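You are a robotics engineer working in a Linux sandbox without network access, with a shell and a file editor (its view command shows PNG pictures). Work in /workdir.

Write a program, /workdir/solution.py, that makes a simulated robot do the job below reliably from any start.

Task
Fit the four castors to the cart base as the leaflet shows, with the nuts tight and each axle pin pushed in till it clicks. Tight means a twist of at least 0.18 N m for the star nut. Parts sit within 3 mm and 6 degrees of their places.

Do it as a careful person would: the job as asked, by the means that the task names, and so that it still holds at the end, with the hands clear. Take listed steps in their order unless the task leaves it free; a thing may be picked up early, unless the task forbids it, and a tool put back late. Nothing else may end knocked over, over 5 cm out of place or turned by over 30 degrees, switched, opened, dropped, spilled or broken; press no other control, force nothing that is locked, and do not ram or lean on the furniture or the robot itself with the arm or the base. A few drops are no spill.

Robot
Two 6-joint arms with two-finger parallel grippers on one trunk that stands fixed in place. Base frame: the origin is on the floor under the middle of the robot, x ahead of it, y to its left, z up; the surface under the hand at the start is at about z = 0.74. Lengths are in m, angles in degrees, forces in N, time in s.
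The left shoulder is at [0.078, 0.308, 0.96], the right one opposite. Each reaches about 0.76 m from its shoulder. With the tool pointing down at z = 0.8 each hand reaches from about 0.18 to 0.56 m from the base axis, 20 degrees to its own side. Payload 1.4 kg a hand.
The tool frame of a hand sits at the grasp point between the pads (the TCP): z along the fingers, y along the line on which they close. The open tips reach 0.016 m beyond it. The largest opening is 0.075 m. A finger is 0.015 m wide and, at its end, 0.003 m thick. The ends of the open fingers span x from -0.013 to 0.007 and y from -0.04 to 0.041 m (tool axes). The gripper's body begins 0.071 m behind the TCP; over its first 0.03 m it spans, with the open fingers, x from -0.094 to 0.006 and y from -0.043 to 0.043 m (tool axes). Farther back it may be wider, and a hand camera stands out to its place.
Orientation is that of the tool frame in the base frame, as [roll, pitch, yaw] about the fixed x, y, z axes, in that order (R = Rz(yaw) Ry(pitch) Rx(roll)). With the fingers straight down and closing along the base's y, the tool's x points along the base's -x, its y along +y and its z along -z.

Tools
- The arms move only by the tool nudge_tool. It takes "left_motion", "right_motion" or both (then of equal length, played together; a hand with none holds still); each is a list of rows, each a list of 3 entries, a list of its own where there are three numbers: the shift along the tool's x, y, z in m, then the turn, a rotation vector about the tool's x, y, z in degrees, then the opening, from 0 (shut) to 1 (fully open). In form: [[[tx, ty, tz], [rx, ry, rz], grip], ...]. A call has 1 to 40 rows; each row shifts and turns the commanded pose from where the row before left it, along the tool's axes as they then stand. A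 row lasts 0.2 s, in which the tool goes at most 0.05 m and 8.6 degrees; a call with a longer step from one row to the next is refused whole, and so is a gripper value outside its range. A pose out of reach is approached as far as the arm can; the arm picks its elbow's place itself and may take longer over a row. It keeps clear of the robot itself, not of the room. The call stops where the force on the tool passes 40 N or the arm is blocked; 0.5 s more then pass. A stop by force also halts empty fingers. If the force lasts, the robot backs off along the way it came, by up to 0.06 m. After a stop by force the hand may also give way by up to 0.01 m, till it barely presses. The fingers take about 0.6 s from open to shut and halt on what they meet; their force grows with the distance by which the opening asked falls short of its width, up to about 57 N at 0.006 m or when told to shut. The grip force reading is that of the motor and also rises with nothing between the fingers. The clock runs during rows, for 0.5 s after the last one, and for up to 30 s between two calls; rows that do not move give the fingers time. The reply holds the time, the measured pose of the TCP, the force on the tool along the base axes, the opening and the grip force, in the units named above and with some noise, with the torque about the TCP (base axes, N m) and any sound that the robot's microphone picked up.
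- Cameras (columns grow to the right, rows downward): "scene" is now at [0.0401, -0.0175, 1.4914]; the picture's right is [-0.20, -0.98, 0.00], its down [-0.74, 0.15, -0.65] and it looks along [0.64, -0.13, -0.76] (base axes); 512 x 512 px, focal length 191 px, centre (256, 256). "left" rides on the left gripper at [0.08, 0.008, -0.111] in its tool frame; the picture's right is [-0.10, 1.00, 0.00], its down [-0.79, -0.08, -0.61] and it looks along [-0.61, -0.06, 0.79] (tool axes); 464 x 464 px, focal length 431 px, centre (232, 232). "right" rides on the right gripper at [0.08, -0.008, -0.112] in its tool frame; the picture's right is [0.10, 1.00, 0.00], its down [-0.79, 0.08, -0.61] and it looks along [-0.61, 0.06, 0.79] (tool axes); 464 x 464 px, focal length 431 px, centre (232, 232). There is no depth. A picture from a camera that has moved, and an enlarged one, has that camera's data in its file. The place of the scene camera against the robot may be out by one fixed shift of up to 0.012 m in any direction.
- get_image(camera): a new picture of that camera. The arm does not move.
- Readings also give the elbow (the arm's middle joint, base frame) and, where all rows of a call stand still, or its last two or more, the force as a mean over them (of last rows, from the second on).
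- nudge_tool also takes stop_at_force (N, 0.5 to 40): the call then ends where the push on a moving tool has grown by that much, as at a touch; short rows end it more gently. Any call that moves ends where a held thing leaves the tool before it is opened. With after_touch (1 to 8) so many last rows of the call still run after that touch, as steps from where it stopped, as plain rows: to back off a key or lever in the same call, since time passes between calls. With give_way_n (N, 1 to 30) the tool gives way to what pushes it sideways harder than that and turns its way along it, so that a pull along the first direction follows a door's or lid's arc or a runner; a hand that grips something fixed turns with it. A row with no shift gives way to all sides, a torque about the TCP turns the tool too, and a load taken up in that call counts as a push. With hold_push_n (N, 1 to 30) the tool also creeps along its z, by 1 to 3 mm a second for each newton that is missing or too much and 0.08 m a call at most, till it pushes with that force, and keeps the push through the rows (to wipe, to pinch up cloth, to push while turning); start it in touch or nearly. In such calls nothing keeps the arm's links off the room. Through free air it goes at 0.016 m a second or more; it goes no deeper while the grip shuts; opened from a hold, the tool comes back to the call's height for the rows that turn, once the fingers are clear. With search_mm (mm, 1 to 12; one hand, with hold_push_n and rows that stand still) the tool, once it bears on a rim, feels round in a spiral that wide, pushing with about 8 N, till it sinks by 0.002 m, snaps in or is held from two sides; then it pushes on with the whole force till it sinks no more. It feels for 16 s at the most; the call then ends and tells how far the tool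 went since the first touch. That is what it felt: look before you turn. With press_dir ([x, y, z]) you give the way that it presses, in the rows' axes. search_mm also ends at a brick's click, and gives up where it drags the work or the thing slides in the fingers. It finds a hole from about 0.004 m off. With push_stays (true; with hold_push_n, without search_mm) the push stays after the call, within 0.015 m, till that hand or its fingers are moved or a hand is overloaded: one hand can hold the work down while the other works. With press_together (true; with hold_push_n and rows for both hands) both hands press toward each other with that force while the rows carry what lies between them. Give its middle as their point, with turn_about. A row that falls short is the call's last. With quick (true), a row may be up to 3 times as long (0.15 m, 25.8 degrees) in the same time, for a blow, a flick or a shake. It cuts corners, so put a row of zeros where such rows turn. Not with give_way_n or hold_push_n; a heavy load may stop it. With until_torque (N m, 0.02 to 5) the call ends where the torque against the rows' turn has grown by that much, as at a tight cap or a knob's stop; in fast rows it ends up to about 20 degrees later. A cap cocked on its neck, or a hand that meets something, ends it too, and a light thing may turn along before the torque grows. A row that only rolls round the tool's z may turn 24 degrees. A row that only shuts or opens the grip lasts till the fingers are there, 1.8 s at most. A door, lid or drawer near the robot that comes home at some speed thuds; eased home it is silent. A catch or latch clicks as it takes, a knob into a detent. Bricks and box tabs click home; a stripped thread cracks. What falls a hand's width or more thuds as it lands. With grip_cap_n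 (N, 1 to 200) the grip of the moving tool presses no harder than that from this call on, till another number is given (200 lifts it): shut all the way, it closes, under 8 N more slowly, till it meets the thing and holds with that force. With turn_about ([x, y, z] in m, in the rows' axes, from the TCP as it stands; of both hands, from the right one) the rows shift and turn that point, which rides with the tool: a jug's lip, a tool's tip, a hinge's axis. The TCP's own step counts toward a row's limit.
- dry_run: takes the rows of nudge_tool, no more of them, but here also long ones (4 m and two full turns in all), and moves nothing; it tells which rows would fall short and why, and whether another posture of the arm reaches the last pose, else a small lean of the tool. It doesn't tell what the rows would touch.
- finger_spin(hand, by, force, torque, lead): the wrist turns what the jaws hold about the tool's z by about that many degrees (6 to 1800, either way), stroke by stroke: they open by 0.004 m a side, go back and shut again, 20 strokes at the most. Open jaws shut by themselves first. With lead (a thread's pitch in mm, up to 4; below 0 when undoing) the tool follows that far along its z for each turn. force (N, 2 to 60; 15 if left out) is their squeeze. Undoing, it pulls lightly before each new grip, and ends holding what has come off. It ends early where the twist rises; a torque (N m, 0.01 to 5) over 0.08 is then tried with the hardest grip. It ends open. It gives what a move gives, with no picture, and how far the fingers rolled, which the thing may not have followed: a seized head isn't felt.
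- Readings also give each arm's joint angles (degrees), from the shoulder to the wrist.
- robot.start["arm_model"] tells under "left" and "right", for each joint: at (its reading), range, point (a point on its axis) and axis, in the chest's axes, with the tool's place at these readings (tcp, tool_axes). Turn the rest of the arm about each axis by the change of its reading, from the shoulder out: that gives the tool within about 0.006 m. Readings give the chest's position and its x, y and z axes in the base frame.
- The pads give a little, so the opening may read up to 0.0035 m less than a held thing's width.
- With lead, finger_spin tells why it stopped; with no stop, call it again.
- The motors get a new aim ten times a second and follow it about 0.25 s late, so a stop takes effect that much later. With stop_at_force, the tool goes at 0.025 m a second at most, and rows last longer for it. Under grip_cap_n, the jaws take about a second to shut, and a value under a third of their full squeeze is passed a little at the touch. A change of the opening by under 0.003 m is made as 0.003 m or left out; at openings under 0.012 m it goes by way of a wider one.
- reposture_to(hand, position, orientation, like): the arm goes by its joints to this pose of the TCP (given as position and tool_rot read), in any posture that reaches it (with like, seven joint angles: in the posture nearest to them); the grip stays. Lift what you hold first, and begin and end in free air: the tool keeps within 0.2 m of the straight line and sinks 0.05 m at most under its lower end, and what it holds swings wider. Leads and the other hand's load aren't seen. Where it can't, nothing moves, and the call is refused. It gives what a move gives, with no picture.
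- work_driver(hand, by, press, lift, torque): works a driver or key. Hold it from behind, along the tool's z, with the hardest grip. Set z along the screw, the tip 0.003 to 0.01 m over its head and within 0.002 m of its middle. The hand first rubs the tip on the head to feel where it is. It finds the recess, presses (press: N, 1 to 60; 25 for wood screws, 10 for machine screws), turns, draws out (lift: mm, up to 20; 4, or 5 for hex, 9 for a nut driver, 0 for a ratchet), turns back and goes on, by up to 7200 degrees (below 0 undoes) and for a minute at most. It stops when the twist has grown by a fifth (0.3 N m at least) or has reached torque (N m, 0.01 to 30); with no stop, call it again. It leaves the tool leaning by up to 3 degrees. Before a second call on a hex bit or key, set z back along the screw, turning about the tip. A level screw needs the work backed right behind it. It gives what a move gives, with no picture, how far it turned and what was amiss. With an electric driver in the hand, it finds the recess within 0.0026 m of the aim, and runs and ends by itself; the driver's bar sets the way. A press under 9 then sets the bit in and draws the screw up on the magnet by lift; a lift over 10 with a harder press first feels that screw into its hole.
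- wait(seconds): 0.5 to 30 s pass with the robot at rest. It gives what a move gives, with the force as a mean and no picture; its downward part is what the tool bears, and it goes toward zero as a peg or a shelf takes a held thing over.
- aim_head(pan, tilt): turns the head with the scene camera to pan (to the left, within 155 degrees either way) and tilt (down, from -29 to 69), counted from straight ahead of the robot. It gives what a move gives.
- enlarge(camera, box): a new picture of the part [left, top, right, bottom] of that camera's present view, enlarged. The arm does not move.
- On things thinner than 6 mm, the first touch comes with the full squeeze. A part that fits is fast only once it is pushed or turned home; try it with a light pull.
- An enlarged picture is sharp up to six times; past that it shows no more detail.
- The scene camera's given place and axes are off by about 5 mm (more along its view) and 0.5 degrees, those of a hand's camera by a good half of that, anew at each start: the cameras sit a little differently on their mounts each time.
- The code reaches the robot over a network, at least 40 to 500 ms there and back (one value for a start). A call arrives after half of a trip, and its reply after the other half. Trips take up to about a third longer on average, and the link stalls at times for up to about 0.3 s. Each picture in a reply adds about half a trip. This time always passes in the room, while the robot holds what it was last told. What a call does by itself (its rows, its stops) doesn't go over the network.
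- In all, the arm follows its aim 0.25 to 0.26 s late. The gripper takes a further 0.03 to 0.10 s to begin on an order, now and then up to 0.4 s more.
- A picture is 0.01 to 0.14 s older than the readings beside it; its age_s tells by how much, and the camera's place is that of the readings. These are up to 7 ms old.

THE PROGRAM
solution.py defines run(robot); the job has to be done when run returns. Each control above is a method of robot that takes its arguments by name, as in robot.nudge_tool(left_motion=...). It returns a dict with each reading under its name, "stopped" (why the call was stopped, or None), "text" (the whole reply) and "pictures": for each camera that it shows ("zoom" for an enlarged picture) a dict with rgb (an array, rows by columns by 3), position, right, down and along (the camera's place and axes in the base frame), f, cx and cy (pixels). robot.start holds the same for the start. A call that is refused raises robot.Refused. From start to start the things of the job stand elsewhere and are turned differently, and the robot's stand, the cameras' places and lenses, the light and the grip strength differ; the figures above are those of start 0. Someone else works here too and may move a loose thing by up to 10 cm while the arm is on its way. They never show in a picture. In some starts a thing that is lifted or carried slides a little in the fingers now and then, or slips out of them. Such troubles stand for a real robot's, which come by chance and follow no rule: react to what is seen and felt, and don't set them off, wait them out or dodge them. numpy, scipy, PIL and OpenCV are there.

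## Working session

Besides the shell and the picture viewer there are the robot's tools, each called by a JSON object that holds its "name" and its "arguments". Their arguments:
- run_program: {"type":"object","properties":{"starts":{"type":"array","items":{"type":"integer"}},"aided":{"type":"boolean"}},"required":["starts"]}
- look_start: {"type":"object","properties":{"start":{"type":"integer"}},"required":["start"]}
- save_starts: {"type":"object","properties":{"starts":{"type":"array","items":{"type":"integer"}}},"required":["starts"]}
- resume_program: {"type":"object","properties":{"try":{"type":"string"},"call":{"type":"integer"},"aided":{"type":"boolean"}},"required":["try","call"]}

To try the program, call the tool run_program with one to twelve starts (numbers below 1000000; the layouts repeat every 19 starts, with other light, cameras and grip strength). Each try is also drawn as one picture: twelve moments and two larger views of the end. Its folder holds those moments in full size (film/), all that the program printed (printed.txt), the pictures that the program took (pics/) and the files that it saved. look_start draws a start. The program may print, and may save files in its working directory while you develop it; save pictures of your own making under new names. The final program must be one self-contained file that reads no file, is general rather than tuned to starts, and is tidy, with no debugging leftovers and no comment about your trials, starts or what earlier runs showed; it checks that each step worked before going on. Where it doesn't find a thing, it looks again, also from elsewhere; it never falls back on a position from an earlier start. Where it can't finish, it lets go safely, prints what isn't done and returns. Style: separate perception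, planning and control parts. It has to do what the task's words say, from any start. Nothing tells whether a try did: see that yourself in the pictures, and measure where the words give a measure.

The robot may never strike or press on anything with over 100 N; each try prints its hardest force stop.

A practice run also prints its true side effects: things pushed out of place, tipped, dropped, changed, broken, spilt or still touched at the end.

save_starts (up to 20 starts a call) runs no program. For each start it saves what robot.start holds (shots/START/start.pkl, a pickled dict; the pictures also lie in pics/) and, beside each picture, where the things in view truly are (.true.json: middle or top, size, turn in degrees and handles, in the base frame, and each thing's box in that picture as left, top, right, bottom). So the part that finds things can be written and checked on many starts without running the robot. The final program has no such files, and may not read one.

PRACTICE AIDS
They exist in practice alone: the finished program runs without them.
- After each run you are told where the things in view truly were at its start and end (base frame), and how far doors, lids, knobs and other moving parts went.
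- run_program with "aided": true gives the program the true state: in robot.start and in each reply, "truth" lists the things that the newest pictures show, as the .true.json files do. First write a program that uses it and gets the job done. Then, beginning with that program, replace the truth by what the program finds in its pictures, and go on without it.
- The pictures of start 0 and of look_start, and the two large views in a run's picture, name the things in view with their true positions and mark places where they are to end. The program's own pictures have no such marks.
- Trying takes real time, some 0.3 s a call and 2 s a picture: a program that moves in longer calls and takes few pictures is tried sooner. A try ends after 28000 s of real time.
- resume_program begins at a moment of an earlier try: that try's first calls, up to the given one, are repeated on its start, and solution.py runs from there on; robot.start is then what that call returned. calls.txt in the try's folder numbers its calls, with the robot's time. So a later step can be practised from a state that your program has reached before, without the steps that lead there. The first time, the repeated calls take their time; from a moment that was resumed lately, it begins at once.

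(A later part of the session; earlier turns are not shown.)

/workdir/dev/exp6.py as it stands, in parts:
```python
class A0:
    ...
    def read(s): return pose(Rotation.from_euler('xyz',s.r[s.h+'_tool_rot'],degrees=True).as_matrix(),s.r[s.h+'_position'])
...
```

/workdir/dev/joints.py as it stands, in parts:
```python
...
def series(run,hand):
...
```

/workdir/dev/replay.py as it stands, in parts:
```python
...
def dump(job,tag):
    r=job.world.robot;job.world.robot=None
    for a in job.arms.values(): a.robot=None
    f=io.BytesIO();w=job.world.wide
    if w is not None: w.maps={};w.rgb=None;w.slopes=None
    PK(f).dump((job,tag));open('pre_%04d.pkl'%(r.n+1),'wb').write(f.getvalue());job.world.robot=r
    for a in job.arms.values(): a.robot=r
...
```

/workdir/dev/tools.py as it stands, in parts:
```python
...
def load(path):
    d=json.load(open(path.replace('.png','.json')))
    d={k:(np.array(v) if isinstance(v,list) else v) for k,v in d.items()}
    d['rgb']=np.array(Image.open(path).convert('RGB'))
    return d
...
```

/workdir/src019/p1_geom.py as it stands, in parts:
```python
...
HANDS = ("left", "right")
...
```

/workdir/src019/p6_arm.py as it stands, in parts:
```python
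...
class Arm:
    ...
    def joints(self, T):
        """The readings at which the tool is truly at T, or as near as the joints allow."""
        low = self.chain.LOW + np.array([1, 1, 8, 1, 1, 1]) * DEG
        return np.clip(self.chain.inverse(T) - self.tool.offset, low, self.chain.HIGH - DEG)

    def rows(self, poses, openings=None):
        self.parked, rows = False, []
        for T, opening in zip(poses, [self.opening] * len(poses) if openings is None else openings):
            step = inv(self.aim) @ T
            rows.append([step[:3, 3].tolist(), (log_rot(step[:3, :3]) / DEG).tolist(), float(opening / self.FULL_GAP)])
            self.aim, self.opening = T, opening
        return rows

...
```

```bash
cd /workdir && cat src/p7_job.py
```

```text
# ---------------------------------------------------------------- control: the job

def feeling(*radii):
    """Sideways offsets with which a part that is held back feels for its place."""
    return [np.zeros(2)] * 3 + [spot[:2] * MM for radius in radii for spot in lathe([(radius, 0)], sides=6)]


FEEDS = dict(   # how far the command may run ahead, how near is in place, and the way to feel round
    pad=(4 * MM, 1.5 * MM, feeling(1.5)), fork=(4 * MM, 1.5 * MM, feeling(1.5)), nut=(4 * MM, 2 * MM, feeling(.8, 1.5)),
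    wheel=(4 * MM, 1.5 * MM, feeling(1.5)), pin=(13 * MM, 2 * MM, []))
PIN_AIMS = np.array([0, -1.2, 1.2, 0, -2.4, 2.4]) * MM   # a pin is not steered, but offered at these heights in turn
THREAD_PITCH = 1 * MM
PIN_HOME_GAP = (PIN_HEAD + CHEEK + CATCH) * MM


class Job:
    def __init__(self, robot):
        self.world = World(robot, {hand: Chain(robot.start, hand) for hand in HANDS})
        self.planner = Planner(self.world)
        self.arms = {hand: Arm(robot, hand, self.world.tools[hand]) for hand in HANDS}
        self.chosen = None

    # -- getting about

    def look(self, arm, sought=None):
        hidden = sought in self.world.loose() and not self.world.sees(arm.hand, arm.tool.T, sought)
        return self.world.look(arm.hand, arm.gap, None if hidden else sought)

    def watch(self, arm, thing):
        """Looks at a thing that has to be there for the work to go on."""
        self.look(arm, thing)
        if thing and thing.lost:
            raise Trouble("the %s is no longer where it was" % thing.kind)

    def travel(self, arm, goal, gap=None):
        """Takes the tool to a pose over everything in the way, with the other arm drawn back."""
        for other in self.arms.values():
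            if other is not arm:
                self.park(other)
        self.carry(arm, goal, gap)

    def carry(self, arm, goal, gap=None):
        start = arm.tool.T
        way = self.planner.way(arm.hand, goal, max(arm.gap, gap or 0))
        if way[0, 2, 3] > start[2, 3] + 5 * MM and not arm.follow(line(start, way[0])):
            raise Trouble("the hand was stopped as it rose")
        arm.opening = arm.opening if gap is None else gap
        if not arm.follow(way, line(way[-1], goal), stride=.025 if self.world.held(arm.hand) else arm.STRIDE):
            raise Trouble("the hand was stopped on its way")

    def park(self, arm):
        if arm.parked:
            return
        azimuth = (40 if arm.hand == "left" else -35) * DEG
        goal = pose(hanging(azimuth), np.r_[arm.chain.root[:2] + .14 * np.array([np.cos(azimuth), np.sin(azimuth)]), .94])
        if self.world.board.lost:
            arm.follow(arm.chain.between(arm.tool.T, goal, np.linspace(0, 1, 21)))
        else:
            self.carry(arm, goal)
        arm.parked = True

    def survey(self):
        for arm in self.arms.values():
            self.park(arm)
        scores = self.world.survey()
        DEBUG("survey", " ".join("%s:%.2f" % (t.kind, s) for t, s in scores.items()), "lost", [p.kind for p in self.world.parts if p.lost])
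        return scores

    def visit(self, point, part=None):
        """Takes a hand camera to where it sees a place well; gives the arm."""
        hand, goal = self.planner.vantage(point, part)
        self.travel(self.arms[hand], goal, .07)
        return self.arms[hand]

    def sight(self, part):
        self.watch(self.visit(part.middle, part), part)
        part.sighted = True

    def hunt(self, part):
        """Looks for a lost part with the hand cameras, beginning where it was last."""
        last = part.middle if part.parent else self.world.board.middle
        places = sorted(self.world.grid((-.12, .13), np.arange(-.5, .51, .2)), key=lambda p: np.linalg.norm(p - last))
        for point in [last] + places:
            if self.look(self.visit(point), part)[part]:
                return
        raise Trouble("a %s is nowhere to be seen" % part.kind)

    def close_in(self, arm, goal, direction, end=0., sought=None):
        """Runs up along a line to a distance from a goal, which is measured anew on the way."""
        if not arm.slide(backed(goal(), end + RUN_UP, direction), .015):
            raise Trouble("the hand was stopped as it came near")
        arm.glide(goal(), direction, end + RUN_UP, end + RUN_UP / 2)
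        self.watch(arm, sought)
        return arm.glide(goal(), direction, end + RUN_UP / 2, end)

    def hover(self, arm, part, local, gap, height):
        """Brings open fingers over a place on a loose part; tells whether they are there and the part is where it was."""
        before = part.T
        over = backed(before @ local, height)
        if not part.sighted and not self.world.sees(arm.hand, over, part):
            return self.sight(part)
        self.travel(arm, over, gap)
        self.watch(arm, part)
        change = difference(nearest_like(part.kind, part.T, before), before)
        DEBUG("hover change", change / spread(1, 1))
        return np.linalg.norm(change[:3]) < .01 and np.linalg.norm(change[3:]) < 8 * DEG

    def withdraw(self, arm, gap):
        arm.set_gap(gap)
        arm.slide(backed(arm.tool.T, .045))

    # -- bringing things within reach

    def rake(self, part, gap, hand, behind, way):
        """Draws a part nearer over the board with the tips of the open fingers."""
        arm, local, planned = self.arms[hand], inv(part.T) @ behind, part.T
        if not self.hover(arm, part, local, gap, .05):
            return

        def goal():
            return shift(*part.T[:3, 3] - planned[:3, 3]) @ behind

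        self.close_in(arm, goal, UP, sought=part)
        length, outward = min(np.linalg.norm(way), .11), -way / np.linalg.norm(way)
        short = arm.glide(backed(goal(), -length, outward), outward, length, 0, .01, .015)
        self.world.lay(part, backed(part.T, min(0, short + 6 * MM - length), outward), 8, 10)
        clear = backed(arm.tool.T, 6 * MM, outward)
        arm.follow(line(arm.tool.T, clear), line(clear, backed(clear, .06, UP)))
        self.look(arm, part)

    def pull_base(self, goal):
        """Takes the base by its two near pegs and slides it to a pose."""
        base, grips = self.world.base, self.planner.base_handles()
        arms = {self.arms[hand]: grip for hand, grip in grips.items()}
        for arm, grip in arms.items():
            self.carry(arm, backed(base.T @ grip.T, .07), .035)
            self.watch(arm, self.world.base)
        for arm, grip in arms.items():
            self.close_in(arm, lambda: base.T @ grip.T, UP, sought=base)
        drive({arm: arm.rows([arm.aim] * 5, [0] * 5) for arm in arms})
        DEBUG("base gaps", [arm.gap / MM for arm in arms])
        if all(arm.gap > 2 * MM for arm in arms):
            held = {arm: inv(base.T) @ arm.tool.T for arm in arms}
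            for T in list(line(base.T, goal)) + [goal] * 2:
                aims = {arm: arm.chain.inverse(arm.aim) + .7 * (arm.joints(T @ held[arm]) - arm.tool.q) for arm in arms}
                if not drive({arm: arm.rows(line(arm.aim, arm.chain.forward(aims[arm]))[1::2]) for arm in arms}):
                    break
            drive({arm: arm.rows(line(arm.aim, arm.read)[1::2]) for arm in arms})
            seen = [arm.tool.T @ inv(held[arm]) @ grip.T for arm, grip in arms.items()]
            was = [base.T @ grip.T for grip in arms.values()]
            R = turn("z", heading(seen[0][:3, 3] - seen[1][:3, 3]) - heading(was[0][:3, 3] - was[1][:3, 3]))
            move = (np.mean(seen, 0)[:3, 3] - R @ np.mean(was, 0)[:3, 3]) * (1, 1, 0)
            self.world.lay(base, pose(R, move) @ base.T, 4, 2)
        drive({arm: arm.rows([arm.aim] * 3, [.035] * 3) for arm in arms})
        for arm in arms:
            arm.slide(backed(arm.tool.T, .06, UP))
        for arm in arms:
            self.watch(arm, self.world.base)
        DEBUG("dragged", difference(base.T, goal) / spread(1, 1))

    def bring_base(self):
        """Pulls the base to where the hands reach all of its corners; tells whether it is there already."""
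        base, planner = self.world.base, self.planner
        if base.lost:
            self.survey()
        goal = planner.base_goal()
        DEBUG("base", base.T[:2, 3], planner.base_cost(base.T), "goal", goal[:2, 3], planner.base_cost(goal))
        if planner.base_cost(base.T) < planner.base_cost(goal) + 1.5:
            return True
        self.pull_base(goal)

    # -- taking and leaving parts

    def fetch(self, site):
        """Takes up a part for a site, or does something that brings one within reach."""
        world, planner = self.world, self.planner
        lost = [p for p in world.parts if p.kind == site.kind and p.lost]
        if lost:
            self.survey()
        parts = sorted((p for p in world.loose() if p.kind == site.kind), key=lambda p: (p is not self.chosen, p.T[0, 3]))
        if self.chosen in lost and self.chosen.lost or not parts:
            self.chosen, part = None, self.chosen if self.chosen in lost else lost[0]
            return self.hunt(part)
        for part in parts:
            pick = planner.pick(part, site)
            if pick:
                self.chosen = part
                return self.take(part, pick)
        for part in parts:
            self.chosen, gap = part, dict(pad=40, nut=12).get(part.kind, 20) * MM
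            if not part.sighted:
                return self.sight(part)
            sweep = planner.sweep(part, gap)
            pick = None if sweep and part.kind == "pad" and world.is_level(part, part.T) else planner.grab(part)
            if pick:
                return self.take(part, pick)
            if sweep:
                return self.rake(part, gap, *sweep)
            blocker = planner.blocker(part)
            if blocker:
                return self.take(*blocker)
        self.survey()
        raise Trouble("no %s can be got at" % site.kind)

    def take(self, part, pick):
        arm, grip, planned = self.arms[pick.hand], pick.grip, part.T
        if not self.hover(arm, part, pick.before, grip.opening, .055):
            return

        def found():
            return nearest_like(part.kind, part.T, planned)

        short = self.close_in(arm, lambda: found() @ pick.before, way_out(found() @ pick.before), sought=part)
        if short < 6 * MM:
            arm.set_gap(0, 5)
        DEBUG("gripped", part.kind, "gap %.1f short %.1f" % (arm.gap / MM, short / MM))
        tool, gripped = arm.tool.T, grip.holds(arm.gap)
        slack = (inv(tool) @ found() @ pick.before)[:3, 3] * (1, 0, 1)
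        arm.grip = grip.closed(arm.gap)
        if not (gripped and arm.slide(backed(tool, .03), .012) and arm.tool.T[2, 3] > tool[2, 3] + .01):
            self.withdraw(arm, grip.opening)
            self.planner.failures[part, grip.key] += 1
            part.loosen(spread((4, 4, 0), (0, 0, 8)))
            part.sighted = False
            raise Trouble("the fingers did not get hold of the %s" % part.kind)
        part.put(arm.tool.T @ shift(*slack) @ inv(pick.after) @ inv(found()) @ part.T, arm.tool, spread((1.2, .4, 1.2), (2, 4, 2)))
        part.score = SURE

    def check_hold(self, arm, part):
        if not arm.grip.holds(arm.gap):
            self.world.lose(part)
            arm.set_gap(arm.grip.opening)
            raise Trouble("the %s slipped out" % part.kind)

    def deliver(self, arm, part, site):
        """Takes a held part to the site, or to a place on its way there or out of the way."""
        self.check_hold(arm, part)
        seen = self.look(arm)[part] > CLEAR[part.kind]
        DEBUG("held", part.kind, "%.2f" % part.score, "gap %.1f" % (arm.gap / MM), "vs grip", difference(nearest_like(part.kind, part.local, inv(arm.grip.T)), inv(arm.grip.T)) / spread(1, 1))
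        drop = seen and part.kind == site.kind and self.planner.drop(part, site, arm.hand, arm.grip, True)
        if drop and drop.final:
            if self.enter(arm, part, site, drop):
                return self.release(arm, part, site)
            drop = self.planner.drop(part, site, arm.hand, arm.grip, False)
        self.put_down(arm, part, drop or self.planner.unload(part, arm.hand, arm.grip))

    def put_down(self, arm, part, drop):
        world = self.world
        place = inv(world.board.T) @ drop.goal

        def goal():
            return drop.tool_pose(part, world.board.T @ place)

        self.travel(arm, backed(goal(), RUN_UP + 5 * MM, UP))
        self.check_hold(arm, part)
        self.look(arm)
        arm.glide(goal(), UP, RUN_UP, 2 * MM)
        arm.feed(goal(), UP, 3 * MM, .03)
        self.check_hold(arm, part)
        T = part.T
        arm.set_gap(arm.grip.opening)
        world.lay(part, world.lying(part.kind, nearest_like(part.kind, drop.goal, T)[:3, :3], apply(T, part.shape.centre)))
        arm.slide(backed(arm.tool.T, .045))
        self.look(arm, part)

    # -- fitting parts

    def enter(self, arm, part, site, drop):
        """Brings a held part to its site and into it; tells whether it went in."""
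        gate, direction, (lag, enough, feel) = GATES[part.kind] + 2 * MM, way_in(site), FEEDS[part.kind]
        aim, planned = 0, part.local

        def goal():
            return backed(drop.tool_pose(part, release_pose(site)), aim, UP)

        self.travel(arm, backed(backed(goal(), gate + RUN_UP, direction), 15 * MM, UP))
        for aim in PIN_AIMS if part.kind == "pin" else (0, 0, 0):
            self.check_hold(arm, part)
            self.watch(arm, self.world.base)
            if np.linalg.norm(difference(nearest_like(part.kind, part.local, planned), planned)[3:]) > 12 * DEG:
                break
            self.close_in(arm, goal, direction, gate)
            self.check_hold(arm, part)
            self.look(arm)
            DEBUG("gate", part.kind, "aim %.1f" % (aim / MM), site.misfit(part.T)[0] / MM, "%.1f" % (site.misfit(part.T)[1] / DEG), TRUE(part, site))
            for _ in range(2 if feel else 1):
                arm.feed(goal(), direction, lag, enough, feel)
                self.check_hold(arm, part)
                self.look(arm)
                left = (part.T[:3, 3] - release_pose(site)[:3, 3]) @ direction
                DEBUG("entered", part.kind, "left %.1f" % (left / MM), site.misfit(part.T)[0] / MM, "%.1f" % (site.misfit(part.T)[1] / DEG), TRUE(part, site))
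                if left < (enough if feel else 5 * MM):
                    return True
            arm.slide(backed(goal(), gate + RUN_UP + 8 * MM, direction), .012)
        self.check_hold(arm, part)
        return False

    def release(self, arm, part, site):
        """Lets go of a part that has gone in, and sees that it stays there."""
        T = part.T
        arm.set_gap(arm.grip.opening)
        site.part = part.put(T if part.kind == "pin" else nearest_like(part.kind, release_pose(site), T), site.parent, spread(1.2, 2))
        arm.slide(backed(arm.tool.T, .045))
        score, (offset, angle) = self.look(arm).get(part), site.misfit(part.T)
        DEBUG("placed", part.kind, score, offset / MM, "%.1f" % (angle / DEG))
        site.done = part.kind in ("pad", "fork", "wheel")
        if site.done and score is not None and (score < CLEAR[part.kind] or np.linalg.norm(offset) > 2.8 * MM or angle > 4 * DEG):
            self.undo(site, score > CLEAR[part.kind])

    def undo(self, site, seen):
        """Takes note that a part is not in its place after all."""
        self.chosen, site.part, site.done = site.part, None, False
        self.world.lay(self.chosen, self.chosen.T).loosen(spread(1, 2))
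        self.chosen.lost = not seen
        raise Trouble("the %s does not sit in its place" % site.kind)

    def tighten(self, site):
        """Runs a nut down its stud, stroke by stroke, and tightens it."""
        nut, (hand, grip, first, last) = site.part, self.planner.arc(site)
        arm, height = self.arms[hand], site.misfit(nut.T)[0][2]

        def at(angle, drop=0.):
            return backed(site.T @ pose(turn("z", angle)) @ grip.T, height - np.asarray(drop)[..., None], UP)

        def turned():
            return np.pi / 2 - wrap(heading((grip.T @ inv(at(first)) @ arm.tool.T @ inv(grip.T))[:3, 0]) + np.pi / 2)

        def measure():
            nut.put(backed(nearest_like("nut", site.T, nut.T), height, UP), self.world.base, 0)
            if self.look(arm, nut)[nut] < CLEAR["nut"]:
                self.withdraw(arm, grip.opening)
                if self.look(arm, nut)[nut] < CLEAR["nut"]:
                    self.undo(site, False)
                raise Trouble("the nut was not in sight")
            DEBUG("nut height %.1f seen" % (height / MM), site.misfit(nut.T)[0] / MM)
            return np.clip(site.misfit(nut.T)[0][2], 0, NUT_PROUD)

        self.travel(arm, backed(at(first), .045), grip.opening)
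        self.watch(arm, self.world.base)
        height = measure()
        self.close_in(arm, lambda: at(first), way_out(at(first)))
        angles, lead = np.linspace(first, last, 13), (first - last) / (2 * np.pi) * THREAD_PITCH
        for stroke in range(int(2 * NUT_PROUD / lead)):
            if stroke % 3 == 2:
                height = (height + measure()) / 2
            arm.home_in(at(first))
            arm.set_gap(0, 3)
            press = 4 * MM * (height > NUT_PROUD - MM)
            DEBUG("stroke", stroke, "gap %.1f" % (arm.gap / MM), difference(arm.tool.T, at(first)) / spread(1, 1))
            drops = np.minimum(np.linspace(0, 4, 13), 1) * press + np.linspace(0, lead, 13)
            free = arm.swing(at(angles, drops), until_torque=.3)
            DEBUG("  end", free, "turned %.0f" % (turned() / DEG), "twist", arm.twist, "u6 %.2f" % ((arm.chain.inverse(arm.aim) - arm.tool.q)[5] / DEG), difference(arm.tool.T, at(first - turned(), lead)) / spread(1, 1))
            height = max(0, height - turned() / (2 * np.pi) * THREAD_PITCH)
            if not free and self.wrench(arm, at, first - turned()):
                self.withdraw(arm, grip.opening)
                site.done = measure() < 1.5 * MM
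                return
            arm.set_gap(grip.opening, 3)
            arm.swing(at(np.linspace(last if free else first - turned(), first, 13), np.linspace(press * free, 0, 13)))
        self.withdraw(arm, grip.opening)
        raise Trouble("the nut does not get tight")

    @staticmethod
    def wrench(arm, at, angle):
        """Turns a nut that has come to its seat a little further; tells whether it then takes enough twist."""
        twists, step = [], 3 * DEG
        for k in range(7):
            arm.swing(at(angle - step * np.array([k, k + 1])), pause=2)
            twists.append(arm.twist)
            DEBUG("  wrench", arm.twist, "u", (arm.chain.inverse(arm.aim) - arm.tool.q) / DEG)
            if k > 2 and np.mean(twists[-2:]) > .42:
                break
        arm.play([arm.read] * 2)
        return np.mean(twists[-2:]) > .3

    def squeeze(self, site):
        """Presses a pin home between the fingers, against the catch on the far cheek."""
        fork, pin = site.parent, site.part
        hand, grip = self.planner.choose(fork, SQUEEZES)
        arm, proud = self.arms[hand], np.clip(-site.misfit(pin.T)[0][0], 0, PIN_PROUD + 6 * MM)

        def goal():
            return fork.T @ shift(y=(proud - PIN_PROUD) / 2) @ grip.T

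        self.travel(arm, backed(goal(), .045), grip.opening)
        self.watch(arm, self.world.base)
        self.close_in(arm, goal, way_out(goal()))
        home = arm.chain.forward(arm.chain.inverse(arm.aim) + arm.joints(fork.T @ shift(y=-PIN_PROUD / 2) @ grip.T) - arm.tool.q)
        arm.play([arm.aim] * 3 + list(line(arm.aim, home)[1::2]) + [home] * 4, np.array([64, 58, 55, 52, 49, 46, 43, 30, 0, 0, 0]) * MM)
        gap, clicked = arm.gap, "snap" in arm.text
        DEBUG("squeezed gap %.1f" % (gap / MM), clicked)
        self.withdraw(arm, 66 * MM)
        if gap < PIN_HOME_GAP - 6 * MM and not clicked:
            if self.look(arm).get(pin, 0) < CLEAR["pin"]:
                self.undo(site, False)
            raise Trouble("the fingers missed the pin")
        pin.put(backed(nearest_like("pin", site.T, pin.T), max(0, gap - PIN_HOME_GAP), way_in(site)), fork, spread(.5, 1))
        site.done = clicked or gap < PIN_HOME_GAP + .5 * MM

    # -- the whole

    def advance(self, site):
        """Does the next thing that a site needs; tells whether it is done."""
        world = self.world
        holding = [(arm, world.held(hand)) for hand, arm in self.arms.items() if world.held(hand)]
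        if world.base.lost:
            self.survey()
        elif holding:
            self.deliver(*holding[0], site)
        elif site.part is None:
            self.fetch(site)
        else:
            (self.tighten if site.kind == "nut" else self.squeeze)(site)
        return site.done

    @staticmethod
    def persist(step, *args, tries=36, troubles=9):
        """Repeats a step until it tells that it is done."""
        reason = "it took too many goes"
        for _ in range(tries):
            try:
                if step(*args):
                    return
            except Trouble as trouble:
                DEBUG("TROUBLE", trouble)
                reason, troubles = trouble, troubles - 1
                if not troubles:
                    break
        raise Trouble(reason)

    def order(self, kind):
        """The sites of one step, the far ones first."""
        middle = self.world.base.T[0, 3]
        return sorted((s for s in self.world.sites if s.kind == kind), key=lambda s: (s.T[0, 3] < middle, s.T[1, 3]))

    def assemble(self):
        self.persist(self.bring_base, tries=6)
        for kind in STEPS:
            for site in self.order(kind):
                self.persist(self.advance, site)
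            self.survey()
```

```bash
cd /workdir && cat dev/off.py dev/rep.py dev/joints.py dev/ed.py dev/lg.sh dev/expb.sh; ls runs | tail -30; ls runs/019_start3 | head -40
```

```text
"""offline helpers: import * after building the source parts"""
import sys,pickle,json,glob,time
from PIL import Image
import os
for f in sorted(glob.glob('/workdir/src/p*.py')): exec(compile(open(f).read(),f,'exec'))
np.set_printoptions(precision=2,suppress=True,linewidth=200)
def calls(d,pics=True):
    out=[];f=open((d if d.startswith('/') else '/workdir/runs/'+d)+'/calls.pkl','rb')
    while True:
        try: c=pickle.load(f)
        except Exception: return out
        if pics: dec(c)
        out.append(c)
def dec(c):
    for v in (c[2].get('pictures') or {}).values():
        if isinstance(v['rgb'],bytes): v['rgb']=cv2.imdecode(np.frombuffer(v['rgb'],np.uint8),1)
    return c
def pic(c): return list(dec(c)[2]['pictures'].values())[0]
def readT(r,h): return pose(Rotation.from_euler('xyz',r[h+'_tool_rot'],degrees=True).as_matrix(),r[h+'_position'])
def tile(ims,cols,out='/workdir/pics/m.png',size=None):
    if size: ims=[cv2.resize(i,(size,int(size*i.shape[0]/i.shape[1])),interpolation=cv2.INTER_AREA) for i in ims]
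    h=max(i.shape[0] for i in ims);w=max(i.shape[1] for i in ims)
    W=np.zeros((h*((len(ims)+cols-1)//cols),w*min(cols,len(ims)),3),np.uint8)
    for k,i in enumerate(ims):
        if i.ndim==2: i=np.dstack([i]*3)
        W[k//cols*h:k//cols*h+i.shape[0],k%cols*w:k%cols*w+i.shape[1]]=i
    Image.fromarray(W).save(out)
def crop(im,box,sc,gain=1,grid=10):
    l,t,r,b=box
    im=cv2.resize(im[t:b,l:r],None,fx=sc,fy=sc,interpolation=cv2.INTER_CUBIC)
    im=np.clip(im*float(gain),0,255).astype(np.uint8)
    for x in range((l//grid+1)*grid,r,grid):
        cv2.line(im,(int((x-l)*sc),0),(int((x-l)*sc),6),(255,255,0),1)
        if x%(2*grid)==0: cv2.putText(im,str(x),(int((x-l)*sc)-10,18),0,.35,(255,255,0))
    for y in range((t//grid+1)*grid,b,grid):
        cv2.line(im,(0,int((y-t)*sc)),(6,int((y-t)*sc)),(255,255,0),1)
        if y%(2*grid)==0: cv2.putText(im,str(y),(8,int((y-t)*sc)+4),0,.35,(255,255,0))
    return im
def draw(view,found,sc=1,gain=1.):
    im=cv2.resize(np.clip(view.rgb*gain,0,255).astype(np.uint8),None,fx=sc,fy=sc,interpolation=cv2.INTER_CUBIC)
    for e in (found.values() if isinstance(found,dict) else found):
        for u,v,w in np.c_[e[:,3:5]*sc,e[:,8]]:
            if 0<=u<im.shape[1] and 0<=v<im.shape[0]: im[max(0,int(v)-1):int(v)+1,int(u)]=(255,0,255) if w==1 else (0,255,255)
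    return im
exec(open("/workdir/dev/dbg.py").read())
NAMES={'cart base':'base','bumper pad':'pad','castor fork':'fork','castor wheel':'wheel','axle pin':'pin','star nut':'nut'}
def versus(W,truth,kinds=None):
    out=[]
    for t in truth:
        k=NAMES.get(t['name'])
        c=[p for p in W.known() if p.kind==k]
        if not c or kinds and k not in kinds: continue
        p=min(c,key=lambda p:np.linalg.norm(p.middle-t['centre']));out.append((k,(p.middle-t['centre'])*1e3,np.arccos(np.clip(p.T[2,2],-1,1))/DEG,t['tilt']))
    return out
class Fake:
    def __init__(s,C): s.C=C;s.start=dec(C[0])[2];s.queue=[]
    def get_image(s,camera): return dec(s.queue.pop(0))[2]
    def enlarge(s,camera,box):
        if box[2]-box[0]>150:
            p=dict(pic(s.C[4]));l,t,r,b=box;k=512/(r-l)
            p.update(rgb=cv2.resize(p['rgb'][t:b,l:r],(512,512),interpolation=cv2.INTER_CUBIC),f=p['f']*k,cx=(p['cx']-l)*k,cy=(p['cy']-t)*k)
            return {'pictures':{'zoom':p}}
        s.n=getattr(s,'n',-1)+1;return dec(s.C[5+s.n%4])[2]
def state(run,n):
    src=open('/workdir/dev/main.py').read().split('def run(')[0];exec(src,globals())
    return upgrade(restore('/workdir/runs/%s/state_%04d.pkl'%(run,n),None))
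def topview(W,box,sc=2,out=None):
    t=Terrain(W);(i,j),(k,m)=t.cells(np.array([box[:2],box[2:]]));h=np.clip((t.heights[i:k,j:m]-.735)/.05,0,1)[::-1,::-1]
    return cv2.resize(cv2.applyColorMap((h*255).astype(np.uint8),cv2.COLORMAP_VIRIDIS)[...,::-1],None,fx=sc,fy=sc,interpolation=cv2.INTER_NEAREST)
_CALLS={}
def pre(run,n):
    """job, arm, sought just before call n (a look), with the robot set to give that picture"""
    if 'UP_' not in globals(): exec(open('/workdir/dev/main.py').read().split('def run(')[0],globals())
    job,tag=UP_(open('/workdir/runs/%s/re/pre_%04d.pkl'%(run,n),'rb')).load()
    if run not in _CALLS: _CALLS.clear();_CALLS[run]=calls(run,False)
    C=_CALLS[run];it=iter(C[n:])
    def give(**k):
        c=next(it);r=dict(c[2]);r['pictures']={a:dict(b) for a,b in r['pictures'].items()};return dec((0,0,r))[2]
    job.world.robot=type('R',(),dict(get_image=staticmethod(give),enlarge=staticmethod(give)))
    return (upgrade(job),*(tag or (None,None)))
def quiet(): LOG[:]=[open('/dev/null','w'),type('N',(),dict(n=0))];globals()['SHOW']=lambda *a:None
def looks(run): return sorted(int(f[-8:-4]) for f in glob.glob('/workdir/runs/%s/re/pre_*'%run))
def upgrade(job):
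    W=job.world
    if hasattr(W,'preview'): return job
    fr=[W.board,W.base,W.head]+W.parts+W.holders+list(W.cameras.values())+[f for v in W.fingers.values() for f in v]
    for f in fr:
        if f is None: continue
        f.swell=W.belief.claim(1);f.cache=(None,None);f.sighted=False;W.belief.reset(f.swell,Frame.SWELL.get(f.kind,0))
    W.preview=View(dict(f=431.,cx=232.,cy=232.,rgb=np.zeros((464,464,3),np.uint8)),Frame(W.belief),near=True)
    job.planner.failures=Counter();W.mirages=getattr(W,'mirages',[])
    for a in job.arms.values():
        if a.grip is not None: a.grip.gaps=(a.grip.width-4.5e-3,1);a.grip.key=0
    return job
def surv(d):
    if 'UP_' not in globals(): exec(open('/workdir/dev/main.py').read().split('def run(')[0],globals())
    return upgrade(UP_(open('/workdir/surv/%s.pkl'%d,'rb')).load())
"""import after off.py: Player(run,n) feeds recorded replies from call n+1 on"""
class Done(BaseException): pass
class Player:
    Refused=Exception
    def __init__(s,run,n,last=10**9):
        if run not in _CALLS: _CALLS.clear();_CALLS[run]=calls(run,False)
        s.C=_CALLS[run];s.n=n;s.last=last;s.start=s.C[0][2]
    def next(s,name):
        s.n+=1
        if s.n>=len(s.C) or s.n>s.last or s.C[s.n][0]!=name: raise Done()
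        r=dict(s.C[s.n][2]);TRUTH['t']=r.get('truth') or TRUTH.get('t')
        if r.get('pictures'): r['pictures']={a:dict(b) for a,b in r['pictures'].items()};dec((0,0,r))
        return r
    def __getattr__(s,name): return lambda **k: s.next(name)
def ckpts(run): return sorted(int(f[-8:-4]) for f in glob.glob('/workdir/runs/%s/state_*'%run))
def marks(run,what): return [int(l.split(']')[0][1:]) for l in open('/workdir/runs/%s/log.txt'%run) if what in l]
def resume(run,n,last=10**9):
    job=state(run,n);R=Player(run,n,last);job.world.robot=R
    for a in job.arms.values(): a.robot=R
    return job,R
def terr(t):
    c=[np.array(x['centre'])-t.middle for x in TRUTH['t'] if x['name']==TNAMES[t.kind]]
    return min(c,key=np.linalg.norm)/MM if c else np.full(3,np.nan)
"""import after off.py: series(run,hand) -> n, aim q, read q, rows, gap"""
def series(run,hand):
    C=calls(run,False);ch=Chain(C[0][2],hand);aim=readT(C[0][2],hand);out=[]
    for n,(name,kw,r,_) in enumerate(C):
        if name!='nudge_tool': continue
        rows=kw.get(hand+'_motion')
        if not rows: continue
        for t,w,g in rows: aim=aim@pose(exp_rot(np.array(w)*DEG),t)
        T=readT(r,hand);st=bool(r['stopped'] or 'now the measured' in r['text'] or 'out of reach' in r['text'])
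        if st: aim=T
        out.append((n,ch.inverse(aim)/DEG,ch.inverse(T)/DEG,len(rows),r[hand+'_finger_gap'],st))
    return out
def scatter(x,y,c,xl,yl,w=210,h=190):
    im=np.full((h,w,3),255,np.uint8);px=lambda v:int((np.clip(v,-xl,xl)/xl*.48+.5)*w);py=lambda v:int((.5-np.clip(v,-yl,yl)/yl*.48)*h)
    for g in np.arange(-yl,yl+.01,.5): im[py(g)]=200 if abs(g)>.01 else 100
    im[:,px(0)]=100;im[:,0]=0;im[0]=0
    cols=cv2.applyColorMap((255*(c-c.min())/(np.ptp(c)+1e-9)).astype(np.uint8)[None],cv2.COLORMAP_JET)[0]
    for a,b,k in zip(x,y,cols): cv2.circle(im,(px(a),py(b)),1,tuple(int(v) for v in k),-1)
    return im
def sub(f,a,b,n=1):
    f='/workdir/src/'+[x for x in __import__('os').listdir('/workdir/src') if x.startswith(f)][0]
    s=open(f).read();assert s.count(a)>=1,(f,a);assert n==0 or s.count(a)==n,(f,a,s.count(a));open(f,'w').write(s.replace(a,b))
def cut(f,a,z,b):
    "replace from the start of a up to (not including) z"
    f='/workdir/src/'+[x for x in __import__('os').listdir('/workdir/src') if x.startswith(f)][0]
    s=open(f).read();assert s.count(a)==1,(f,a,s.count(a));i=s.index(a);j=s.index(z,i+1) if z else len(s);open(f,'w').write(s[:i]+b+s[j:])
#!/bin/bash
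# lg.sh RUN FROM TO [all] : log lines, without glide/feed unless all
awk -v a=$2 -v b=$3 '{n=substr($1,2)+0} n>=a && n<=b' /workdir/runs/$1/log.txt | if [ -z "$4" ]; then grep -vE "glide|feed|stops so far"; else grep -v "stops so far"; fi | python3 -c "
import sys,re
for l in sys.stdin:
    l=l.rstrip()
    if ' look ' in l or ' survey ' in l:
        w=l.split();k=[x for x in w[2:] if '*' in x or x.startswith('base') or not ':' in x];o=[float(x.split(':')[1]) for x in w[2:] if ':' in x and x not in k]
        l=' '.join(w[:2]+k)+(' (%d others %.2f..%.2f)'%(len(o),min(o),max(o)) if o else '')
    l=re.sub(r' +',' ',l).replace('[ ','[').replace(' ]',']');l=re.sub(r'(\.\d\d)\d+',r'\1',l)
    print(l[:${W:-150}])
"
#!/bin/bash
# expb.sh FILE STATE
cd /workdir; cat src/p*.py dev/rec.py dev/dbg.py > solution.py; echo "KINDS=STEPS;SITES=None;STATE='/workdir/runs/$2.pkl'" >> solution.py; sed '/^def run/,$d' dev/main.py >> solution.py; cat dev/expc.py $1 >> solution.py; python3 -m py_compile solution.py
008_start42
008_start7
008_start9
009_start0
010_start0
011_start14
011_start7
012_start14
012_start7
013_start14
014_start14
015_start14
016_start14
017_start14
018_start0
018_start1
018_start14
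018_start16
018_start2
018_start7
019_start10
019_start17
019_start18
019_start19
019_start21
019_start3
019_start4
019_start5
019_start6
019_start8
calls.pkl
calls.txt
film
film.png
fits
log.txt
pics
printed.txt
solution.py
state_0048.pkl
state_0117.pkl
state_0188.pkl
state_0316.pkl
state_0373.pkl
state_0486.pkl
state_0623.pkl
state_0667.pkl
state_0720.pkl
```

```bash
cd /workdir && cat > /tmp/fr.py <<'E'
exec(open('/workdir/dev/off.py').read());exec(open('/workdir/dev/rep.py').read());exec(open('/workdir/dev/joints.py').read())
import pickle
D={}
for s in (3,4,5,6,8,10,17,18,19,21):
    for h in HANDS: D[s,h]=series('019_start%d'%s,h)
pickle.dump(D,open('/tmp/ser.pkl','wb'))
E
python3 /tmp/fr.py; cat > /tmp/fr2.py <<'E'
import pickle,numpy as np
np.set_printoptions(precision=2,suppress=True,linewidth=200)
D=pickle.load(open('/tmp/ser.pkl','rb'))
same=[[] for _ in range(6)]
for k,S in D.items():
    n=np.array([s[0] for s in S]);u=np.array([s[1] for s in S]);q=np.array([s[2] for s in S]);rows=np.array([s[3] for s in S])
    e=u-q;dq=np.diff(q,axis=0);du=np.diff(u,axis=0);small=(rows[1:]<=2)&(np.abs(du).max(1)<3)
    out=[]
    for j in range(6):
        mv=np.abs(dq[:,j])>.12
        # reversal: from last moving step in one way to next moving step in the other way within a chain of small steps
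        b=[];last=None
        for i in range(len(dq)):
            if not small[i]: last=None;continue
            if mv[i]:
                if last is not None and i-last<6:
                    if dq[i,j]*dq[last,j]<0: b.append((e[i+1,j]-e[last+1,j])*np.sign(dq[i,j])/2)
                    elif i-last==1: same[j].append((abs(dq[i,j]),abs(dq[last,j]),(e[i+1,j]-e[last+1,j])*np.sign(dq[i,j])))
                last=i
        out.append('%.2f/%.2f(%2d)'%(np.median(b),np.percentile(b,25),len(b)) if len(b)>2 else '      -      ')
    m=small&(np.abs(dq[:,0])>.12)
    print(k[0],k[1][0],*out,'| J1 e', np.percentile(e[1:][m,0]*np.sign(dq[m,0]),[10,50,90]))
for j in range(6):
    s=np.array(same[j]);print(j,len(s),np.percentile(s[:,2],[10,25,50,75,90]))
E
python3 /tmp/fr2.py
```

```text
3 l -0.03/-0.05(14)       -       0.04/-0.04(11)       -             -       0.18/0.17( 3) | J1 e [-0.19 -0.01  0.25]
3 r 0.02/-0.05(17) 0.05/-0.16( 9) -0.08/-0.25(22) 0.10/-0.05(12) 0.09/0.00(15) -0.00/-0.06(20) | J1 e [-0.3   0.17  0.54]
4 l -0.02/-0.08( 9) 0.07/-0.15( 4) 0.30/0.19( 3)       -       0.15/0.11( 3) 0.08/0.06( 3) | J1 e [-0.12  0.13  0.32]
4 r -0.00/-0.04(27) 0.04/-0.15(23) -0.02/-0.17(33) 0.03/-0.06(27) 0.04/-0.04(34) 0.04/-0.02(24) | J1 e [-0.08  0.2   0.33]
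5 l -0.04/-0.05( 7)       -       0.11/-0.03( 3) -0.28/-0.29( 3) 0.04/-0.01( 3) 0.03/-0.02(11) | J1 e [-0.08 -0.    0.19]
5 r 0.05/-0.02( 8) -0.00/-0.07(12) 0.00/-0.18(21) -0.02/-0.18( 9) 0.01/-0.05(16) 0.04/-0.03(15) | J1 e [-0.03  0.22  0.41]
6 l -0.02/-0.04( 6) 0.17/0.02( 4) 0.05/-0.06( 9) 0.26/-0.08( 5) -0.02/-0.04( 5) 0.06/0.03( 7) | J1 e [-0.12  0.04  0.23]
6 r -0.02/-0.06(26) 0.62/0.55( 9) -0.06/-0.20(26) 0.10/-0.06(25) -0.04/-0.08(29) 0.17/0.01(12) | J1 e [-0.19  0.19  0.43]
8 l 0.00/-0.04(17) 0.16/0.13( 6) 0.21/0.08( 9) 0.07/-0.29(14) 0.02/-0.04(12) 0.00/-0.07(12) | J1 e [-0.15  0.11  0.28]
8 r -0.06/-0.08( 9) -0.03/-0.11( 7) -0.16/-0.27(21) -0.10/-0.14( 9) 0.03/-0.01(12) 0.08/0.04( 8) | J1 e [-0.11  0.25  0.58]
10 l 0.20/0.02(23) 0.53/0.03(23) 0.10/-0.21(31) -0.44/-0.65(31) 0.04/-0.02(16) 0.18/-0.01(25) | J1 e [0.02 0.32 0.54]
10 r -0.00/-0.02(17) 0.20/0.06(19) 0.17/-0.09(32) -0.04/-0.21(46) -0.05/-0.10(22) 0.14/-0.02(28) | J1 e [-0.03  0.29  0.61]
17 l       -             -       -0.09/-0.16( 7) -0.19/-0.29( 3) -0.00/-0.04( 9) 0.07/0.02( 6) | J1 e [-0.18  0.06  0.2 ]
17 r -0.04/-0.06(13) 0.50/0.03(14) 0.08/-0.02(46) 0.05/-0.16(29) -0.02/-0.04(18) 0.09/0.02(25) | J1 e [-0.07  0.31  0.65]
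18 l 0.03/0.00( 9) 0.07/-0.06(22) -0.01/-0.19(44) -0.13/-0.30(35) 0.04/-0.11(10) 0.04/-0.00(20) | J1 e [-0.16  0.1   0.51]
18 r -0.02/-0.04(22) 0.06/-0.09( 8) -0.03/-0.22(31) -0.04/-0.23(22) 0.01/-0.06(37) 0.08/-0.01(18) | J1 e [-0.23  0.17  1.22]
19 l 0.02/-0.02( 3)       -       -0.03/-0.19( 5)       -       0.09/0.01( 4) 0.12/0.05( 4) | J1 e [0.01 0.2  0.33]
19 r -0.00/-0.04(33) 0.65/0.41( 9) 0.03/-0.14(32) -0.01/-0.11(38) -0.01/-0.05(33) 0.05/-0.00(39) | J1 e [-0.14  0.08  0.24]
21 l -0.03/-0.05(13) -0.05/-0.12(17) -0.08/-0.29(23) -0.02/-0.20(14) 0.06/0.02( 8) 0.00/-0.05(16) | J1 e [-0.19  0.13  0.52]
21 r -0.01/-0.02( 3) -0.05/-0.29(14) -0.10/-0.24(23) 0.01/-0.15(13) 0.04/-0.05( 9) 0.05/-0.05(21) | J1 e [0.12 0.55 0.84]
0 569 [-0.14 -0.08 -0.01  0.05  0.12]
1 3377 [-0.23 -0.11  0.    0.1   0.19]
2 3054 [-0.39 -0.19 -0.02  0.14  0.31]
3 3994 [-0.56 -0.29 -0.05  0.15  0.33]
4 491 [-0.36 -0.24 -0.15 -0.08  0.01]
5 567 [-0.26 -0.15 -0.05  0.04  0.11]
```

```bash
cd /workdir && grep -n "=====\|gate pin" runs/019_start6/log.txt | tail -22 | cut -c1-150; cat > /tmp/fr3.py <<'E'
import pickle,numpy as np,sys
np.set_printoptions(precision=2,suppress=True,linewidth=200,formatter={'float':lambda v:'%5.2f'%v})
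D=pickle.load(open('/tmp/ser.pkl','rb'))
S=D[int(sys.argv[1]),sys.argv[2]];a,b=map(int,sys.argv[3:5])
for p,s in zip(S,S[1:]):
    if a<=s[0]<=b: print(s[0],'r%d'%s[3],'du',s[1]-p[1],'dq',s[2]-p[2],'e',s[1]-s[2])
E
```

```text
405:[471] ===== nut (-1, 1) [ 0.34 -0.03]
523:[625] ===== wheel (1, -1) [ 0.5  -0.22]
567:[669] ===== wheel (-1, 1) [0.34 0.03]
612:[721] ===== pin (1, -1) [ 0.51 -0.22]
661:[772] gate pin aim 0.0 [-31.58   1.12  -2.67] 0.6 true-belief [-3.6 -1.2  5.8]
678:[790] gate pin aim -1.2 [-32.27   2.66  -0.74] 0.5 true-belief [-4.5 -0.9  4.8]
695:[808] gate pin aim 1.2 [-32.26   3.28   2.03] 1.1 true-belief [-4.5 -1.4  5.1]
712:[826] gate pin aim 0.0 [-31.97   1.88  -0.52] 0.7 true-belief [-4.2 -0.8  4.7]
729:[844] gate pin aim -2.4 [-31.72   2.18  -2.4 ] 0.7 true-belief [-4.  -0.4  4.6]
746:[862] gate pin aim 2.4 [-31.69   2.4    2.62] 1.0 true-belief [-4.  -1.3  4.5]
806:[929] gate pin aim 0.0 [-28.29   4.39   4.51] 25.5 true-belief [-78.2 125.9 -43.4]
821:[945] gate pin aim -1.2 [-42.69   1.36  -8.98] 6.1 true-belief [-91.9 122.4 -27.6]
871:[999] gate pin aim 0.0 [-25.51  -0.88   1.2 ] 33.4 true-belief [-75.4 121.4 -40.9]
920:[1054] gate pin aim 0.0 [-28.57   3.14   3.73] 19.0 true-belief [ 1.7  0.7 -8.9]
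938:[1073] gate pin aim -1.2 [-28.32   0.35   4.59] 25.6 true-belief [  2.7   1.9 -12.5]
957:[1093] gate pin aim 1.2 [-32.35   1.91   3.46] 2.2 true-belief [ 1.3  0.1 -2.6]
976:[1113] gate pin aim 0.0 [-28.86   1.36   5.04] 21.2 true-belief [  1.3   0.8 -10.4]
994:[1132] gate pin aim -2.4 [-33.23   3.87  -2.96] 2.3 true-belief [nan nan nan]
1045:[1186] gate pin aim 0.0 [-30.23   2.63  -2.6 ] 1.8 true-belief [nan nan nan]
1113:[1261] gate pin aim 0.0 [-30.9    2.26  -0.61] 1.4 true-belief [nan nan nan]
1130:[1279] gate pin aim -1.2 [-29.63   0.69   3.76] 27.6 true-belief [nan nan nan]
1145:[1295] gate pin aim 1.2 [-43.06   1.21  -2.05] 5.1 true-belief [nan nan nan]
```

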